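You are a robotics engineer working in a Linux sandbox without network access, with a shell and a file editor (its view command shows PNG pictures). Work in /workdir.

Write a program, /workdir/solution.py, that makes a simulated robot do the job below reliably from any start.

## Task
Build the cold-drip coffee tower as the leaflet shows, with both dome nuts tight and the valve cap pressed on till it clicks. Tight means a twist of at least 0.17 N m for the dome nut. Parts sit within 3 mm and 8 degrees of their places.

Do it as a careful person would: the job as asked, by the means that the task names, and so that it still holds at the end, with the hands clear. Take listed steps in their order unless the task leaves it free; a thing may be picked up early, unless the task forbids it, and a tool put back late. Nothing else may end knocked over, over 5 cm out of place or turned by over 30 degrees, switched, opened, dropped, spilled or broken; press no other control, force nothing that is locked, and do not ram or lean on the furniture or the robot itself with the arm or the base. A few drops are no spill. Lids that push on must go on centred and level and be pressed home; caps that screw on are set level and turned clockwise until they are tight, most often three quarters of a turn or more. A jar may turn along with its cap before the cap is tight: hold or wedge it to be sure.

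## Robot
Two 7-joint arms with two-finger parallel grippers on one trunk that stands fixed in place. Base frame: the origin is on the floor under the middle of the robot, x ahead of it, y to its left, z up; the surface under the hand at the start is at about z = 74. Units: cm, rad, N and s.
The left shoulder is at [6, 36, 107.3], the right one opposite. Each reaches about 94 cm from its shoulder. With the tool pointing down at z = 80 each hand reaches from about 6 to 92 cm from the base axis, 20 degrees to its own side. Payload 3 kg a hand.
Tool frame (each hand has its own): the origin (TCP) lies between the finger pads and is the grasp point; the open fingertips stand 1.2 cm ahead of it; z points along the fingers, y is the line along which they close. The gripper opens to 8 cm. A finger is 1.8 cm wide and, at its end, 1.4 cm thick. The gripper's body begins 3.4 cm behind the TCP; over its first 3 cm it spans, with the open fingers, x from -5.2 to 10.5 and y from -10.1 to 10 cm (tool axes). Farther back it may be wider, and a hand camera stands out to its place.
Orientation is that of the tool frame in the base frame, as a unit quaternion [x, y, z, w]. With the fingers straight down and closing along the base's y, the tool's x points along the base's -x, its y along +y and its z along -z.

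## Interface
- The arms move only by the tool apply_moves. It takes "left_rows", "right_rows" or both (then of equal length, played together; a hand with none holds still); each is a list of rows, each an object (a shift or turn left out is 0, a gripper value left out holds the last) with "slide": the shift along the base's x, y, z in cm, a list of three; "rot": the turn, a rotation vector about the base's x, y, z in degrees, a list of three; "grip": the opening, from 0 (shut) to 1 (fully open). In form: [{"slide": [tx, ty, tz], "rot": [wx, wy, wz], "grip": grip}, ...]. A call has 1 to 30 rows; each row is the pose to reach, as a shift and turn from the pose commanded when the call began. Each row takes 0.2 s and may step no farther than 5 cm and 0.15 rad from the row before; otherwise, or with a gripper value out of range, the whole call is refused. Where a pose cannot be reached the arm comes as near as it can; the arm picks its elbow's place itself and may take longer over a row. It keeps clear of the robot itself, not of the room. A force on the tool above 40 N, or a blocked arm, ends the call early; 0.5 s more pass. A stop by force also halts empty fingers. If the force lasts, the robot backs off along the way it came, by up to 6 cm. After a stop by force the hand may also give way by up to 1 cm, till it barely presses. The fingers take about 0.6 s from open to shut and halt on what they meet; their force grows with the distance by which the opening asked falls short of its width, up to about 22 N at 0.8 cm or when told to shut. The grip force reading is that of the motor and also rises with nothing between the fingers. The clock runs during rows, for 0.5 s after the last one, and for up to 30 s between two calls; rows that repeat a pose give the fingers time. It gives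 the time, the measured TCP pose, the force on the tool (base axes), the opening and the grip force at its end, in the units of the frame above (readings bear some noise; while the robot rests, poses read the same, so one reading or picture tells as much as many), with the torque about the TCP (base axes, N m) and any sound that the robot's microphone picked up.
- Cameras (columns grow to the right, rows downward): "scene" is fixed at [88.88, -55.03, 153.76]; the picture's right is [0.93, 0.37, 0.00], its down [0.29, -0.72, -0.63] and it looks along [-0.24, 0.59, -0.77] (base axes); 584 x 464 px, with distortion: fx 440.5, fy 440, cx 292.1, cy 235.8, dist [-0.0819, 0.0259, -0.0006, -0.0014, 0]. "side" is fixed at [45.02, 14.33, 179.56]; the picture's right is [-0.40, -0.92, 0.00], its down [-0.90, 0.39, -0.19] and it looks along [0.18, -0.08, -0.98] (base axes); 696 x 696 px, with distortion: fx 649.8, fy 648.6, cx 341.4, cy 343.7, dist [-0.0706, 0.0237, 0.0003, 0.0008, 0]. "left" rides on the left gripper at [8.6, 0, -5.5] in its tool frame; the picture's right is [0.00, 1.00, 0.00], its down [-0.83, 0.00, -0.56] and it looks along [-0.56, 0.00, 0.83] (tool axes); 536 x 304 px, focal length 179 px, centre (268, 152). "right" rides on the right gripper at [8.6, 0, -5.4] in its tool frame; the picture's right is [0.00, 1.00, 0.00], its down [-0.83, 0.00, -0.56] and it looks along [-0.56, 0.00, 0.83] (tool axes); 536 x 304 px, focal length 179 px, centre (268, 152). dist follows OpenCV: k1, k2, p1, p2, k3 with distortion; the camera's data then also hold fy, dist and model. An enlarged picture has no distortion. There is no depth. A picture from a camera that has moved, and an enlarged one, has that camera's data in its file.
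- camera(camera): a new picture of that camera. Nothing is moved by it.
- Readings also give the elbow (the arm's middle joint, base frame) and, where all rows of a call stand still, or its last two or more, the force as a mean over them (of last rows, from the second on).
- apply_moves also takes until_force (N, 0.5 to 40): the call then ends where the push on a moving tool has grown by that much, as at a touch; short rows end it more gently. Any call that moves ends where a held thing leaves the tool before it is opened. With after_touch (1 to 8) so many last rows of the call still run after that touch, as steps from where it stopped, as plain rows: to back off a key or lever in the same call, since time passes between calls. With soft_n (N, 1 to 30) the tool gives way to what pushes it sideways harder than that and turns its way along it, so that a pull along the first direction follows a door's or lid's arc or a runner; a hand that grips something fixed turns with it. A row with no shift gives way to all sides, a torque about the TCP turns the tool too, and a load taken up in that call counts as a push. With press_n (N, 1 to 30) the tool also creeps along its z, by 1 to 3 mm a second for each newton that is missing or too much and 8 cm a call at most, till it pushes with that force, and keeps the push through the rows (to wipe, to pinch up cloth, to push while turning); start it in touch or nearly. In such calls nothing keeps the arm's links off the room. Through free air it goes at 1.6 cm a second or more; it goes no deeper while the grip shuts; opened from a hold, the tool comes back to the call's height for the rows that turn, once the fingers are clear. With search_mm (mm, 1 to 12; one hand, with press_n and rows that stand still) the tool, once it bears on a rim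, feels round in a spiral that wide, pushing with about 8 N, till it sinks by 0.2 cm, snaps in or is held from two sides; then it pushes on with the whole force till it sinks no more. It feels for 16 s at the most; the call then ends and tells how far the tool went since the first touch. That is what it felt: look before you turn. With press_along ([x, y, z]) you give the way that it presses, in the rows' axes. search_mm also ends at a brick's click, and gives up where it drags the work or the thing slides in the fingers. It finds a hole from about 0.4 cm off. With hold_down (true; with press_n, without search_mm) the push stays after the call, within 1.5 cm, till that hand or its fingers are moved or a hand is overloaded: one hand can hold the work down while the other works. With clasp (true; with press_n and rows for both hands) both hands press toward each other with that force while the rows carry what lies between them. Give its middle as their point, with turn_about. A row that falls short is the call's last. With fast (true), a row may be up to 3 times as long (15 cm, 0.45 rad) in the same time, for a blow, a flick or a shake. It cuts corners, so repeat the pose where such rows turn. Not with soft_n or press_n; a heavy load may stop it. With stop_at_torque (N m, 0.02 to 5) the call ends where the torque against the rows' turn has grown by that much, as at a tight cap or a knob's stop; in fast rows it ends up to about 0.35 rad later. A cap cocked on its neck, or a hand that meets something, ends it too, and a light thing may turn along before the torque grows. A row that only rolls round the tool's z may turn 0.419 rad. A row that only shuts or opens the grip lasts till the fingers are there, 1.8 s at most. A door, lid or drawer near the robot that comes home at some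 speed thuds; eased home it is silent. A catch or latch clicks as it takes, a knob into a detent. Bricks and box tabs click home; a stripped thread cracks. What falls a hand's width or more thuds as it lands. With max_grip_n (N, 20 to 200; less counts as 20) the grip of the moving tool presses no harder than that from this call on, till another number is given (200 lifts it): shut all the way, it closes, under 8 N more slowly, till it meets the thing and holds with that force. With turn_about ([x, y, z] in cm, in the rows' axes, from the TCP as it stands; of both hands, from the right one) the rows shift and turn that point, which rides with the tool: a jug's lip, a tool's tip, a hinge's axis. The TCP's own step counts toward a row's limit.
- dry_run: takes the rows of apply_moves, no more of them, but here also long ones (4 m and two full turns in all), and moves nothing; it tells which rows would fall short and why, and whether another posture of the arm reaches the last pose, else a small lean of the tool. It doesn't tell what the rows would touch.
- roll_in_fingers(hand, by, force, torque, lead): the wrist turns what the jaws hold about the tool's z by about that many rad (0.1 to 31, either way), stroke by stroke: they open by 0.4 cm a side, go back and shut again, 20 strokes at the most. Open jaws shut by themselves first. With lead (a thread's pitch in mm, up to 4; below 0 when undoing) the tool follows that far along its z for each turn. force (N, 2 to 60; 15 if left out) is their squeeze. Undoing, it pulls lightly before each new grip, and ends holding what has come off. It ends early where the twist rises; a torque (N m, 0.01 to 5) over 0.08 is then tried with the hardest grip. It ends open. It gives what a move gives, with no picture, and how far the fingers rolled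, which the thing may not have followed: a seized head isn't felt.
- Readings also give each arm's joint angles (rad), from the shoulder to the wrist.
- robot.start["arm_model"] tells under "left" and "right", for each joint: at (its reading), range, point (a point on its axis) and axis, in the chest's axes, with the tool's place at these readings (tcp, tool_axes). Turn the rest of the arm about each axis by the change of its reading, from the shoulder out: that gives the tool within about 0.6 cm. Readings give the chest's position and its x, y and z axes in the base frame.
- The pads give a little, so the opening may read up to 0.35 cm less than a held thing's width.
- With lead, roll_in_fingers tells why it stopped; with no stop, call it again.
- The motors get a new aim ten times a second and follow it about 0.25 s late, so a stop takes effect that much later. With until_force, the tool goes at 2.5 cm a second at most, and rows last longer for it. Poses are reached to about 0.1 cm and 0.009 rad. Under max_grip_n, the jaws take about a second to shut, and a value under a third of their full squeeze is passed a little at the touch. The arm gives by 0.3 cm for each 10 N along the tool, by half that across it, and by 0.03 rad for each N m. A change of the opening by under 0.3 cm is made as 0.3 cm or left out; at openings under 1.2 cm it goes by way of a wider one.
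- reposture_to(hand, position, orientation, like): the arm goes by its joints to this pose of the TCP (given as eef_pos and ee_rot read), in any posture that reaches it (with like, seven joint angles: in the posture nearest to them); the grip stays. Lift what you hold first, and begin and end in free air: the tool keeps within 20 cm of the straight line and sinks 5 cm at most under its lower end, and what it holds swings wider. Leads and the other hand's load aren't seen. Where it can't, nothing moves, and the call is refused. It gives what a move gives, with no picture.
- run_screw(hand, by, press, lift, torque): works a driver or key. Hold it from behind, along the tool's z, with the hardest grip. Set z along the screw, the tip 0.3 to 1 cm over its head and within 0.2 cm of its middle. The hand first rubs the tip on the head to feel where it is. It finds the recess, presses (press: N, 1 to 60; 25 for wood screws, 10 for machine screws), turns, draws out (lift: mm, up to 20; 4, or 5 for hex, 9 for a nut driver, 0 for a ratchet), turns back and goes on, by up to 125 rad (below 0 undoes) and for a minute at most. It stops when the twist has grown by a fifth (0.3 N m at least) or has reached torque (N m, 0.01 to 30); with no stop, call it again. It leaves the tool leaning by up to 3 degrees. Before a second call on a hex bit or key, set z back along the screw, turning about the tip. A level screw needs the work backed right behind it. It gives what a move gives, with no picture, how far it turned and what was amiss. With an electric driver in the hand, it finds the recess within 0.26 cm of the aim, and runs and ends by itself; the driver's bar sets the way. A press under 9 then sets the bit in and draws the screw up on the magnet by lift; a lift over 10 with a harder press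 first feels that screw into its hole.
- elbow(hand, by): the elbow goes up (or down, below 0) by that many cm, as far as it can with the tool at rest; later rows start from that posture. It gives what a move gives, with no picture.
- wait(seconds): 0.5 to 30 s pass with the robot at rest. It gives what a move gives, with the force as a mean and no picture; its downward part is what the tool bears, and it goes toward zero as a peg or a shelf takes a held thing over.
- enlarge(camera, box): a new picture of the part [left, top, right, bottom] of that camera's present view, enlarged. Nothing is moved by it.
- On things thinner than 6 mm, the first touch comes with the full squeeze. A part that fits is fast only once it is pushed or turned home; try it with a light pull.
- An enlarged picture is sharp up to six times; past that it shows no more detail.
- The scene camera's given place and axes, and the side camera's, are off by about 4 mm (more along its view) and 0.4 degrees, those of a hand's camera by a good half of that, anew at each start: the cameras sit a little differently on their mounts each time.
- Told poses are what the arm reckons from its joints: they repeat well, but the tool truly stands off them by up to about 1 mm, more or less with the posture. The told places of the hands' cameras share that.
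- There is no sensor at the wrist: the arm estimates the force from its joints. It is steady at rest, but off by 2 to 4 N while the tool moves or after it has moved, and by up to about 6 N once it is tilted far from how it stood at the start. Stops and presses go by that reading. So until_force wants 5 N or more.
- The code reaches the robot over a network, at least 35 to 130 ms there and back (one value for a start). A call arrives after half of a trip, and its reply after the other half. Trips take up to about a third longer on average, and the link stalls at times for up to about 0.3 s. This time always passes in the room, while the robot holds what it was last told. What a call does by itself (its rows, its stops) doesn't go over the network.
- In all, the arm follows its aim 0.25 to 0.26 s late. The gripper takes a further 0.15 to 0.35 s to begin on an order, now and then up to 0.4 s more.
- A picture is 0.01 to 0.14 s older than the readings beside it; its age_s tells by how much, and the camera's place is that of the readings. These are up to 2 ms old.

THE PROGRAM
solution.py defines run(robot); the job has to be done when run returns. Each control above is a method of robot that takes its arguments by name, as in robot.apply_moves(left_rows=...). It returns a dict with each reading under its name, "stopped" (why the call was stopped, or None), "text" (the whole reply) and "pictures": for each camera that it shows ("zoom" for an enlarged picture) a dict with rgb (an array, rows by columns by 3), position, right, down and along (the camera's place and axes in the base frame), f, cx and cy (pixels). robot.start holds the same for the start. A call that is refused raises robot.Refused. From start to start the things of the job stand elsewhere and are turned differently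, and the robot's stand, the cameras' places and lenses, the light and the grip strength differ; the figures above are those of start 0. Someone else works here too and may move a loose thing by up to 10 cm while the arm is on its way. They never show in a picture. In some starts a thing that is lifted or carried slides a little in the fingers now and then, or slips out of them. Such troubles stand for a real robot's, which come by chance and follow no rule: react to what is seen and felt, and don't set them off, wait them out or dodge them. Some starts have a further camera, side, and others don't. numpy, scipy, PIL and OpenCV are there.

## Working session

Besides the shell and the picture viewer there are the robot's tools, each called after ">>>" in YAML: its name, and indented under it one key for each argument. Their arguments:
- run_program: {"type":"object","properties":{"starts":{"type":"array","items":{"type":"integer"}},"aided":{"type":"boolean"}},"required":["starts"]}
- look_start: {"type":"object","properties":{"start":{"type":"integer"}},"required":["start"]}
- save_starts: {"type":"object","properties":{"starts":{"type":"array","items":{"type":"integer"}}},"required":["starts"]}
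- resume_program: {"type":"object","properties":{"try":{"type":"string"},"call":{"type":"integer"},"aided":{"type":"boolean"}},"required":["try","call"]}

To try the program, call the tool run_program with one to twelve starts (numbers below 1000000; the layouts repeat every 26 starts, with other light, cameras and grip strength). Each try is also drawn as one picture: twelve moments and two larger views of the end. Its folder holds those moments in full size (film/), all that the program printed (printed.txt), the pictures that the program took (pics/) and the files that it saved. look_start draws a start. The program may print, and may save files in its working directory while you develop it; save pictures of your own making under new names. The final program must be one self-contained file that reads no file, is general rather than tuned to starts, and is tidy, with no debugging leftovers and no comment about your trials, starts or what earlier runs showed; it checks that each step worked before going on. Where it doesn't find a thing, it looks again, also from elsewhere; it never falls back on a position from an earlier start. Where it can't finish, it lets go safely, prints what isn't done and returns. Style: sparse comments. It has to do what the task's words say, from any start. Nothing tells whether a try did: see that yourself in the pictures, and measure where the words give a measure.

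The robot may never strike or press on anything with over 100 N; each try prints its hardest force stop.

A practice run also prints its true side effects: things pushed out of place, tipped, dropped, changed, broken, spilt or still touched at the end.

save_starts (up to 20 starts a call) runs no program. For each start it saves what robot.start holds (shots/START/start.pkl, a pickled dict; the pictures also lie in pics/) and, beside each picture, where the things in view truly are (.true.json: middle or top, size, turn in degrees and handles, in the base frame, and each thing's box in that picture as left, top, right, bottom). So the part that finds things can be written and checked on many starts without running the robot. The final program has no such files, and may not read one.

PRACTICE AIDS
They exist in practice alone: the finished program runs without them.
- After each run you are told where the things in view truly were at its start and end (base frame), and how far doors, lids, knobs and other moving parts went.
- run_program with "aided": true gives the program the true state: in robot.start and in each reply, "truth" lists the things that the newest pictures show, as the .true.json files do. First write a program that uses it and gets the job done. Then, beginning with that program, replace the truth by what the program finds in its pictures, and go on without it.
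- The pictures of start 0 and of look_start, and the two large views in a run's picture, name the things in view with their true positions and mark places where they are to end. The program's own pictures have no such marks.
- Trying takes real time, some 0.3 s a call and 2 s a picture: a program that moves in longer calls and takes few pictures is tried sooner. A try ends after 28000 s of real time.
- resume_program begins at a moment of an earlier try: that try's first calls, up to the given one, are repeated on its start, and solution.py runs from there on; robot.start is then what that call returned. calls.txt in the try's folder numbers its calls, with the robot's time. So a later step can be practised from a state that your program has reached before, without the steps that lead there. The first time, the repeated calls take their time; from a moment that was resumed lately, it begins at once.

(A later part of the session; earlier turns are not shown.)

```bash
cd /workdir; wc -l dev/p[0-9]_*.py; cat dev/p9_build.py
```

```text
   149 dev/p1_geom.py
   157 dev/p2_parts.py
   229 dev/p3_view.py
   297 dev/p4_find.py
   217 dev/p5_arm.py
   168 dev/p6_plan.py
   131 dev/p7_rig.py
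   195 dev/p8_world.py
   512 dev/p9_build.py
  2055 total


# ---------------------------------------------------------------- building

HOVER = 2.2
TIGHT = 0.19
AWKWARD = 8
ATTEMPTS = 6
RETRY_SHIFTS = np.array([(0, 0, 0), (0, 0, 0), (0.17, 0, 0), (-0.17, 0, 0), (0, 0.17, 0), (0, -0.17, 0)])


class Builder(World):
    def __init__(self, robot):
        super().__init__(robot)
        self.tried, self.doubts = [], []

    def place_of(self, step):
        kind, side, z = STEPS[step]
        return Body(kind, self.tower[0].T @ pose((side * POST_X, 0, z)))

    def parents(self, step):
        return [self.tower[k] for k in PARENTS[step]]

    def mouth(self, step, body):
        """Where a member of the tower takes the part of that step."""
        place = self.place_of(step)
        x = POST_X * round(carry(inverse(body.T), place.T[:3, 3])[0] / POST_X) * (body.width > POST_X)
        return np.r_[carry(body.T, (x, 0, 3.0 if place.kind == 'needle' else body.height))[:2], place.T[2, 3]]

    def seat_of(self, step, end):
        """The planned end pose, brought onto the parts that take it as they now stand."""
        kind, parents = STEPS[step][0], self.parents(step)
        mouths = [self.mouth(step, body) for body in parents[:2 if kind == 'shelf' else 1]]
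        line = mouths[0] - mouths[1] if kind == 'shelf' else parents[0].T[:3, 0]
        turn = 0 if kind in ROUND else (np.degrees(np.arctan2(line[1], line[0])) - yaw_of(end) + 45) % 90 - 45
        return pose(np.mean(mouths, 0), spin(Z, turn) @ end[:3, :3])

    def goal(self, step, scene, tower):
        place, grip = self.place_of(step), GRIPS[STEPS[step][0]]
        site = self.rig.arms, place.at(shifted(place.T, grip.drop * Z)), scene, grip.depth + HOVER - grip.drop, retreat(place)
        if place.kind != 'nut':
            return Site(*site)
        posts = [body for body in tower if body.kind == 'upper post']
        return NutSite(sorted(posts, key=lambda post: post is not tower[PARENTS[step][0]]), *site)

    def at_seat(self, part, within=1.5):
        return together(part, self.place_of(len(self.tower) - 1), within)

    def plan(self, step, tower, loose):
        """The part that is best taken for a step, its ways to its place, and that place."""
        parts, options = [part for part in loose if part.kind == STEPS[step][0]], []
        for part in [part for part in parts if together(part, self.place_of(step))] or parts:
            rest = [body for body in loose if body is not part]
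            scene = Scene(tower + rest + self.fixtures, clutter=self.clutter)
            goal = self.goal(step, scene, tower)
            if part.kind == 'nut' and together(part, goal.part):
                part.T = pose(part.T[:3, 3], goal.part.T[:3, :3])
                return part, transfers(goal, goal), goal
            blocked = any(covers(body, part) or goal.part.distance(body.skin()).min() < 0 for body in rest)
            options.append((part, [] if blocked else transfers(Site(self.rig.arms, part, scene), goal), goal))
        if not options:
            raise Trouble(f'no {STEPS[step][0]} is found')
        return min(options, key=lambda option: (price(option[1]), -option[0].centre[2]))

    def prospects(self):
        """The loose parts with their places, and the cost of bringing them there when their turn comes."""
        tower, loose, found = list(self.tower), list(self.loose), []
        for step in range(len(tower) - 1, len(STEPS)):
            if any(part.kind == STEPS[step][0] for part in loose):
                part, ways, goal = self.plan(step, tower, loose)
                loose.remove(part)
                found.append((part, goal, price(ways)))
            tower.append(self.place_of(step))
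        return found

    def spots(self, part, leaning, shunned):
        """Poses in which the part could be put down for a while, the handiest first, each with the pose
        that it settles in."""
        for holder in self.fixtures:
            for x in (4.6, -4.6) if part.kind in VESSELS and holder.kind == 'holder' else ():
                if all(body.distance(carry(holder.T, (x, 0, 6))) > 3.3 for body in self.bodies(part, holder)):
                    yield (holder.T @ pose((x, 0, 0.9)),) * 2
        grid = np.stack(np.meshgrid(np.arange(36, 90), np.arange(-52, 53), TABLE + 1.0, indexing='ij'), -1)[:, :, 0]
        inside = np.apply_along_axis(lambda point: cv2.pointPolygonTest(self.area, point[:2], True), 2, grid)
        gaps = [body.distance(grid + rise * Z) for body in self.bodies(part) for rise in (0, 2)]
        gaps += [body.distance(grid) - 8 for body in shunned]
        room = np.float32(np.min(gaps + [Scene([], clutter=self.clutter).room(grid) + 1, inside + 1.5], 0))
        effort = np.hypot(grid[..., 0] - 56, grid[..., 1] / 2) / 4
        for rest, settled in staging_rests(part, leaning):
            found = []
            for yaw in range(0, 360 if any(rest) else 1 if part.kind in ROUND else 180, 45):
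                poses = [resting(part.kind, (*tilts, 0), yaw).T for tilts in (rest, settled)]
                outline = cv2.convexHull(np.int32(np.round(part.at(poses[0]).skin()[:, 1::-1]) + 12))
                gap = cv2.erode(room, cv2.fillConvexPoly(np.zeros((25, 25), np.uint8), outline, 1))
                cost = np.where(gap > 0.8, effort - np.minimum(gap, 6), np.inf)
                for _ in range(10 if rest == settled else 4):
                    if np.isfinite(cost.min()):
                        spot = grid.reshape(-1, 3)[cost.argmin()]
                        found.append((cost.min(), tuple(shifted(T, spot * (1, 1, 0)) for T in poses)))
                        cost[np.linalg.norm(grid - spot, axis=2) < 11] = np.inf
            yield from (poses for _, poses in sorted(found, key=lambda pair: pair[0]))

    def stage(self, part, goal, now, shunned=()):
        """Puts a part down where it is easier to bring to its goal from, if there is such a place."""
        if self.at_seat(part) or any(covers(body, part) for body in self.loose if body is not part):
            return False
        arms, scene = self.rig.arms, Scene(self.bodies(part), clutter=self.clutter)
        source, best, stuck = Site(arms, part, scene), (np.inf, None), now > 1.5 * AWKWARD
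        for T, settled in self.spots(part, stuck, shunned):
            ways = transfers(source, Site(arms, part.at(T), scene), (6, 9, 9, 0)[:3 + stuck])
            if price(ways) < min(best[0], now - 1):
                onward = transfers(Site(arms, part.at(settled), goal.scene), goal, (6, 0))
                best = min(best, (max(price(ways), price(onward)), ways), key=lambda pair: pair[0])
            if best[0] < (9 if stuck else 5.5):
                break
        if best[0] >= now - 1:
            return False
        way = self.choose(best[1])
        self.pick(part, way)
        self.put_down(way.hand, way.end)
        self.tried = []
        if part.worth == np.inf:
            self.survey()
        return True

    def make_room(self, part, place):
        """Moves aside the nearest thing that may be in the way of a part or of its place."""
        def distance(entry):
            return min(body.distance(entry[0].skin()).min() for body in (part, place))

        near = [entry for entry in self.prospects() if entry[0] is not part and distance(entry) < 8]
        return any(self.stage(body, goal, np.inf, (part, place)) for body, goal, _ in sorted(near, key=distance))

    def choose(self, ways):
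        """The best way, counting against it those like it that have just failed."""
        way = min(ways, key=lambda way: way.cost + sum(1 + 2 * (way.number == old.number)
                                                       for old in self.tried if old.hand == way.hand))
        self.tried.append(way)
        return way

    def grasp(self, part, way):
        rig, hand, grip = self.rig, way.hand, GRIPS[part.kind]
        balls, part.worth = hand_balls(grip.width + grip.gap), np.inf

        def short_by(distance):
            T = part.T @ way.hold
            lowest = np.min(carry(T, balls[:, :3])[:, 2] - balls[:, 3])
            return backed(shifted(T, max(TABLE + 0.05 - lowest, 0) * Z), distance)

        self.travel(hand, short_by(BACK_OFF), grip.width + grip.gap)
        for _ in range(3):
            seen = part.at(part.T)
            if refit(seen, rig.watch(hand, part.skin()), self.bodies(part), 0.7) < (0.22 if part.ringed else 0.45):
                raise Trouble(f'the {part.kind} is no longer where it was')
            moved, part.T = np.abs(seen.skin() - part.skin()).max(), seen.T
            rig.settle(hand, short_by(BACK_OFF if moved > 0.5 else BACK_OFF - 1))
            if moved <= 0.5:
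                break
        if rig.feel(hand, short_by(0.3), 10, 0.5):
            raise Trouble(f'the hand met something on its way to the {part.kind}')
        rig.settle(hand, short_by(0))
        hold = inverse(part.T) @ rig.tool(hand)
        if not -0.65 < rig.jaws(hand, 0) - grip.width < 0.15:
            raise Trouble(f'the {part.kind} is not in the fingers')
        self.loose.remove(part)
        self.held[hand] = part, hold

    def pick(self, part, way):
        self.grasp(part, way)
        if self.at_seat(part):
            rise = GRIPS[part.kind].depth + HOVER
        else:
            rise, part.origin = LIFT, part.T
        self.rig.move(way.hand, shifted(self.rig.tool(way.hand), rise * Z), step=1.5)
        self.look_at_held(way.hand)

    def look_at_held(self, hand):
        self.track_held(hand, self.rig.watch(hand, self.in_hands()[0].skin()))

    def release(self, hand):
        rig, (part, hold) = self.rig, self.held.pop(hand)
        part.T, part.worth = rig.tool(hand) @ inverse(hold), 0
        self.loose.append(part)
        self.withdraw(hand, GRIPS[part.kind].width + GRIPS[part.kind].gap, retreat(part))

    def withdraw(self, hand, opening, by=BACK_OFF):
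        if self.rig.gripping(hand):
            self.rig.jaws(hand, opening)
        self.rig.move(hand, backed(self.rig.tool(hand), by), step=1.5)

    def put_down(self, hand, end):
        rig, part = self.rig, self.held[hand][0]
        self.travel(hand, shifted(end, LIFT * Z) @ self.held[hand][1])
        with suppress(Trouble):
            self.look_at_held(hand)
        deepest = part.at(end).skin()[:, 2].min() - TABLE + 1.2
        for shift in RETRY_SHIFTS[1:]:
            rig.settle(hand, shifted(end, shift + (LIFT - 1) * Z) @ self.held[hand][1])
            if not rig.feel(hand, shifted(end, shift - deepest * Z) @ self.held[hand][1], 6):
                raise Trouble(f'nothing bears the {part.kind}')
            if self.in_hands()[0].T[2, 3] - end[2, 3] < 0.8:
                break
        self.release(hand)
        worth = refit(part, rig.watch(hand, part.skin()), self.bodies(part))
        part.worth = worth if worth > 0.7 and is_borne(part, self.bodies(part)) else np.inf
        self.park(hand)

    def aim(self, hand, step, end):
        """Looks at the held part together with what takes it, and gives its end pose."""
        part, parents = self.in_hands()[0], self.parents(step)
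        points = np.vstack([body.skin() for body in parents])
        views = self.rig.watch(hand, np.vstack([part.skin(), points[np.linalg.norm(points - end[:3, 3], axis=1) < 11]]))
        self.track_held(hand, views)
        if part.kind != 'shelf':
            self.track(parents, views)
        return self.seat_of(step, end)

    def stands(self, hand, end):
        """Whether the held post has gone onto its peg, and not swung or slid past it."""
        self.look_at_held(hand)
        off = self.in_hands()[0].T[:3, 3] - end[:3, 3]
        return np.hypot(*off[:2]) < 0.7 and off[2] < 0.8

    def insert(self, hand, step, end):
        """Brings the held part into its seat."""
        rig, part, grip = self.rig, self.held[hand][0], GRIPS[STEPS[step][0]]

        def over(height, shift=0):
            return shifted(end, height * Z + shift) @ self.held[hand][1]

        def seated():
            return abs(self.in_hands()[0].T[2, 3] - end[2, 3] - grip.drop - grip.stand / 2) < 0.35 + grip.stand / 2

        end = self.seat_of(step, end)
        self.travel(hand, over(grip.depth + HOVER))
        self.track_base(hand)
        end = self.aim(hand, step, end)
        for shift in RETRY_SHIFTS:
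            rig.move(hand, over(grip.depth + 1.0), step=1.2)
            end = self.aim(hand, step, end)
            rig.settle(hand, over(grip.depth + 0.45, shift))
            if part.kind == 'lid':
                if rig.feel(hand, over(grip.depth - 1.0, shift), 7):
                    continue
                self.look_at_held(hand)
                if angle(part.T[:3, 2], Z) > 4:
                    continue
                needle, tank = self.parents(step)
                end, needle.T = pose(self.mouth(step, tank), end[:3, :3]), leanings(needle)[0]
                rig.settle(hand, over(grip.depth - 1.2))
            met = rig.feel(hand, over(grip.drop or -0.8, shift), 8)
            if met and not seated() and part.width < 1.5:
                rig.feel_round(hand)
            if seated() and (met or grip.drop) and ('post' not in part.kind or self.stands(hand, end)):
                return end
        rig.move(hand, over(grip.depth + HOVER), step=1.2)
        raise Trouble(f'the {part.kind} does not go into its seat')

    def steady(self, hand, post, hold):
        """Takes hold of a post from the side and brings it upright and square."""
        rig, step = self.rig, self.tower.index(post) - 1
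        self.travel(hand, backed(post.T @ hold, BACK_OFF), 3.6)
        self.track_base(hand)
        self.track([post], rig.watch(hand, post.skin()))
        place = self.place_of(step).T
        square = place @ pose(R=spin(Z, 90 * round((yaw_of(post.T) - yaw_of(place)) / 90)))
        T = pose((post.T @ hold)[:3, 3], (square @ hold)[:3, :3])
        rig.settle(hand, backed(T, BACK_OFF - 1))
        if rig.feel(hand, T, 10, 0.5) or not 1.7 < rig.jaws(hand, 0) < 2.3:
            raise Trouble('the post is not in the fingers')
        rig.settle(hand, shifted(square @ hold, (rig.tool(hand) - square @ hold)[2, 3] * Z))
        post.T = square

    def lean_of(self, frame):
        """The motion by which the tower's frame is seen to have tipped to one side, if it has."""
        base, wood = self.tower[0].T, [body for body in frame if body.kind in ('shelf', 'upper post')]
        views = self.rig.watch('left', np.vstack([body.skin() for body in wood]))
        motions = motions_at(base[:3, 3], [0.6 * base[:3, 0], 0.5 * Z], [0.1 * X, 0.1 * Y])

        def share(lean):
            others = {body: body.at(lean @ body.T) for body in frame}
            return np.mean([fit(others[body], views, set(others.values()) - {others[body]}, motions, 0.3) for body in wood])

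        leans = [turned(np.eye(4), spin(base[:3, 0], 6 * side), carry(base, (0, -side, 2.8))) for side in (1, -1)]
        return max(leans, key=share) if max(map(share, leans)) > max(share(np.eye(4)) + 0.1, 0.3) else None

    def keep_upright(self):
        """The posts have enough play for the tower to stay leaning once it is nudged. Sets it straight if so."""
        frame, posts = self.tower[3:], [body for body in self.tower if body.kind == 'upper post']
        lean = self.lean_of(frame) if posts else None
        if lean is not None:
            upright = [body.T for body in frame]
            try:
                for body in frame:
                    body.T = lean @ body.T
                _, hand, post, hold = min(((cost, hand, post, hold) for hand, post in product(HANDS, posts) for cost, hold, _
                                           in side_holds(self.rig.arms[hand], post, self.scene(hand))), key=lambda way: way[0])
                self.steady(hand, post, hold)
            finally:
                for body, T in zip(frame, upright):
                    body.T = T
            self.withdraw(hand, 3.6)
            self.park(hand)

    def free_turn(self, hand, seated, axis, way):
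        """How many degrees the hand can turn round the nut, anticlockwise (1) or clockwise (-1)."""
        path = np.array([turned(seated, spin(Z, way * turn), axis) for turn in range(5, 171, 5)])
        scene = self.scene(hand)
        scene.balls[:, 3] -= 0.4
        ease, gap = self.rig.arms[hand].sweep(self.rig.joints(hand), path, scene, hand_balls(3.7))
        return 5 * int(np.cumprod((ease > 0) & (gap > 0.1)).sum())

    def tighten(self, hand, end):
        """Turns the nut down in strokes, till one after the other is stopped at once by its twist."""
        rig, start, (nut, hold) = self.rig, self.rig.tool(hand), self.held[hand]
        axis, lowest = (start @ inverse(hold))[:3, 3], min((end @ hold)[2, 3] - start[2, 3], 0)
        forth = self.free_turn(hand, shifted(start, lowest * Z), axis, -1)
        back = min(self.free_turn(hand, shifted(start, lowest * Z), axis, 1), 170 - forth)
        if back + forth < 45:
            raise Trouble('there is no room to turn the nut')
        nut.T, nut.worth, at, total, firm = end, 0, 0.0, 0.0, 0
        self.loose.append(self.held.pop(hand)[0])

        def sweep(to, opening=None, step=7.0, **options):
            turns = np.linspace(at, to, int(abs(to - at) / step) + 2)[1:]
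            sunk = np.maximum(-0.05 - (total + (opening is None) * (at - turns)) / 3600, lowest)
            path = np.array([shifted(turned(start, spin(Z, turn), axis), z * Z) for turn, z in zip(turns, sunk)])
            stopped = rig.play({hand: path}, opening, **options)
            return stopped, to + np.degrees(difference(path[-1], rig.tool(hand))[1][2])

        while total < 8.5 * 360 and (firm < 3 or total < 5 * 360):
            stopped, reached = sweep(8 - forth, stop_at_torque=TIGHT)
            firm = firm + 1 if stopped and at - reached < 40 else 0
            total, at = total + max(at - reached, 30), reached
            rig.jaws(hand, 3.7)
            at = sweep(back, 3.7)[1]
            if not 2.25 < rig.jaws(hand, 0) < 2.7:
                raise Trouble('the nut is not in the fingers')
        sweep(back - 37, step=3.0)
        self.withdraw(hand, 3.7, retreat(nut))

    def clicked(self, part):
        return part.kind == 'cap' and 'snap' in self.rig.sounds and self.at_seat(part)

    def has_caught(self, part):
        """Whether a part would take others along if it were lifted off its seat again."""
        return self.clicked(part) or part.kind == 'nut' and self.at_seat(part, 0.95)

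    def press_cap(self, hand, end):
        for force in (14, 20, 26):
            if not self.clicked(self.in_hands()[0]):
                self.rig.feel(hand, shifted(end, -1.0 * Z) @ self.held[hand][1], force, 0.2)
        if not self.clicked(self.in_hands()[0]):
            raise Trouble('the cap did not click')

    def inspect(self, hand, part, end):
        """Looks at a part in its seat, from elsewhere if need be. Tells whether it is seen, and whether it sits right."""
        turns = [2 * X, 2 * Y] + ([] if part.kind in ROUND else [2 * Z])
        motions, views = motions_at(end[:3, 3], turns, [0.08 * X, 0.08 * Y, 0.25 * Z]), []
        for vantage in [None] + vantages(self.rig.arms[hand], part.centre, 20, self.scene(hand), 2):
            if vantage is not None:
                self.travel(hand, vantage)
            points, part.T = part.at(end).skin(), end
            views += [self.rig.look(hand, points)] if views else self.rig.watch(hand, points)
            seen = best_fit(part, leanings(part), views, self.bodies(part), motions, 0.4) > part.fair_share
            off, lean = part.T[:3, 3] - end[:3, 3], angle(part.T[:3, 2], Z) / (2 if part.kind == 'needle' else 1)
            if seen and abs(off[2]) < 0.3 and np.hypot(*off[:2]) < 0.5 and lean < 5:
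                return True, True
        return seen, False

    def verify(self, hand, part, end):
        """Takes a part that was felt to go home as built in, unless it is seen to sit badly or to lie elsewhere."""
        seen, sits = self.inspect(hand, part, end)
        if seen and not sits and len(self.tried) < 2 and part.kind not in ('filter', 'nut', 'cap'):
            raise Trouble(f'the {part.kind} does not sit in its place')
        if not seen:
            part.T, part.worth = end, np.inf
            self.park(hand)
            self.survey()
            if part in self.loose and not self.at_seat(part):
                raise Trouble(f'the {part.kind} is not in its place')
        if not sits:
            self.doubts.append(len(self.tower))
        part.T = pose(np.r_[part.T[:2, 3], end[2, 3]], part.T[:3, :3]) if sits else end
        (self.loose if part in self.loose else self.missing).remove(part)
        self.tower.append(part)

    def leaves_room(self, helper, T, part, way):
        """Whether the part can be picked up while the helping hand is at that pose."""
        arms = self.rig.arms
        scene = Scene(self.bodies(part), arms[helper].all_balls(arms[helper].posture(T[None])[0], 3.2))
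        return arms[way.hand].rate((part.T @ way.hold)[None], scene, 4.0, LIFT, BACK_OFF)[0][0] < way.cost + 1

    def screw_on(self, step, part, way, goal):
        hand, helper, own = way.hand, other(way.hand), self.parents(step)[0]
        post, hold = goal.steady[hand, way.number]
        if self.at_seat(part):
            self.steady(helper, post, hold)
            self.grasp(part, way)
            end = self.seat_of(step, way.end)
        elif len(self.tried) < 2 and self.leaves_room(helper, post.T @ hold, part, way):
            self.steady(helper, post, hold)
            self.pick(part, way)
            end = self.insert(hand, step, way.end)
        else:
            self.pick(part, way)
            self.travel(hand, self.rig.arms[hand].home)
            self.steady(helper, post, hold)
            end = self.insert(hand, step, way.end)
        self.tighten(hand, end)
        if post is not own:
            for _, hold, _ in side_holds(self.rig.arms[hand], own, self.scene(hand))[:1]:
                self.steady(hand, own, hold)
                self.withdraw(hand, 3.6)
        self.withdraw(helper, 3.6)
        self.park(helper)
        return end

    def set_on(self, step, part, way):
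        rig, hand = self.rig, way.hand
        if self.clicked(part):
            return self.seat_of(step, way.end)
        if part.kind == 'shelf':
            self.travel(hand, shifted(way.end, (GRIPS['shelf'].depth + HOVER) * Z) @ way.hold)
            self.track_base(hand)
            self.track(self.parents(step), rig.watch(hand, np.vstack([post.skin() for post in self.parents(step)])))
        self.pick(part, way)
        end = self.insert(hand, step, way.end)
        if part.kind == 'cap':
            self.press_cap(hand, end)
        self.release(hand)
        return end

    def do_step(self, step):
        part, ways, goal = self.plan(step, self.tower, self.loose)
        for _ in range(3):
            if price(ways) <= AWKWARD:
                break
            if not self.stage(part, goal, price(ways)) and (ways or not self.make_room(part, goal.part)):
                break
            part, ways, goal = self.plan(step, self.tower, self.loose)
        if not ways:
            part.worth = np.inf
            raise Trouble(f'no way is found to bring the {part.kind} to its place')
        way = self.choose(ways)
        end = self.screw_on(step, part, way, goal) if part.kind == 'nut' else self.set_on(step, part, way)
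        self.verify(way.hand, part, end)
        self.tried = []
        self.park(way.hand)

    def let_go(self):
        """Puts back what is held and takes both hands out of the way."""
        rig = self.rig
        for hand, (part, hold) in list(self.held.items()):
            part.T = rig.tool(hand) @ inverse(hold)
            if rig.width(hand) < 0.5 * GRIPS[part.kind].width or rig.has_dropped(hand):
                self.missing.append(self.held.pop(hand)[0])
            elif self.has_caught(part):
                self.release(hand)
        for hand in sorted(HANDS, key=lambda hand: hand in self.held):
            if hand in self.held:
                self.put_down(hand, self.held[hand][0].origin)
            elif not rig.parked(hand):
                self.withdraw(hand, rig.width(hand) + 1.2)
            self.park(hand)

    def carry_on(self, failures):
        if self.tower:
            self.let_go()
        self.survey(max(failures - 1, 0))
        self.keep_upright()
        pending = [entry for entry in self.prospects() if entry[2] > AWKWARD]
        while len(self.tower) <= len(STEPS):
            pending = [entry for entry in pending if entry[0] in self.loose and not self.stage(*entry)]
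            self.do_step(len(self.tower) - 1)
            self.keep_upright()

    def build(self):
        failures = Counter()
        while len(self.tower) <= len(STEPS) and failures[len(self.tower)] < ATTEMPTS:
            try:
                self.carry_on(failures[len(self.tower)])
            except Exception as trouble:
                print('Trouble:', trouble)
                failures[len(self.tower)] += 1
        for _ in range(3):
            with suppress(Exception):
                self.let_go()
        for number, (kind, _, _) in enumerate(STEPS, 1):
            if number >= len(self.tower):
                print(f'Not done: step {number}, the {kind}.')
            elif number in self.doubts:
                print(f'Step {number}: the {kind} was felt to go home, but not seen to sit right.')


def staging_rests(part, leaning):
    """Roll and pitch at which a part may be let go on the table, each with those that it settles at."""
    if part.height > 8:
        return [((0, pitch),) * 2 for pitch in LYING[part.kind]]
    tilts = [(12, 0), (22, 0)] if part.kind == 'shelf' else [(0, 22), (0, 42)] if part.height < 5 else []
    return [(tilt, (0, 0)) for tilt in [(0, 0)] + (tilts if leaning else [])]


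def covers(upper, lower):
    """Whether a thing lies on another."""
    if upper.kind == lower.kind == 'shelf':
        return upper.distance(lower.skin() + 1.2 * Z).min() < -0.3
    return upper.centre[2] > lower.centre[2] + 0.6 and lower.distance(upper.skin() - 0.6 * Z).min() < -0.3


def run(robot):
    Builder(robot).build()
```

```bash
cd /workdir; cat dev/mk.py; cat dev/ed.py
```

```text
"""mk.py [final] | [stop=N] [try=NNN_startS step=K]"""
import sys,glob,pickle,base64,zlib,numpy as np
a=dict((x.split('=')+[''])[:2] for x in sys.argv[1:])
src=''.join(open(f).read() for f in sorted(glob.glob('/workdir/dev/p[0-9]_*.py')))
if 'final' not in a:
    st=''
    if 'try' in a:
        S=[s for s in pickle.load(open('/workdir/runs/%s/log.pkl'%a['try'],'rb'))['states'] if len(s['tower'])-1==int(a['step'])][int(a.get('n',0))]
        S=dict(S)
        for n in ('tower','loose','fixtures'): S[n]=[(k,T.tolist()) for k,T in S[n]]
        S['mounts']={h:m.tolist() for h,m in S['mounts'].items()}; c=np.uint8(np.minimum(S['clutter'],12)*20); S['clutter']=(c.tobytes(),c.shape)
        st=base64.b64encode(zlib.compress(pickle.dumps(S))).decode(); print('resume call',S['call'])
    src+='\n_INJECT=%s'%a.get('inject',0)+'\n_STOP_AT=%s\n_STATE=%r\n_MAX_TROUBLES=%s\n'%(a.get('stop',99),st,a.get('troubles',3))+open('/workdir/dev/hooks.py').read()
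    if 'x' in a: src+=open('/workdir/dev/x_%s.py'%a['x']).read()
open('/workdir/solution.py','w').write(src); compile(src,'solution.py','exec')
import re
def sub(f,a,b):
    f='/workdir/dev/'+[g for g in __import__('os').listdir('/workdir/dev') if g.startswith(f)][0]
    s=open(f).read(); assert s.count(a)>=1,(f,a); open(f,'w').write(s.replace(a,b))
def span(f,a,b,new):
    f='/workdir/dev/'+[g for g in __import__('os').listdir('/workdir/dev') if g.startswith(f)][0]
    s=open(f).read(); i=s.index(a); j=s.index(b,i) if b else len(s); open(f,'w').write(s[:i]+new+s[j:])
```

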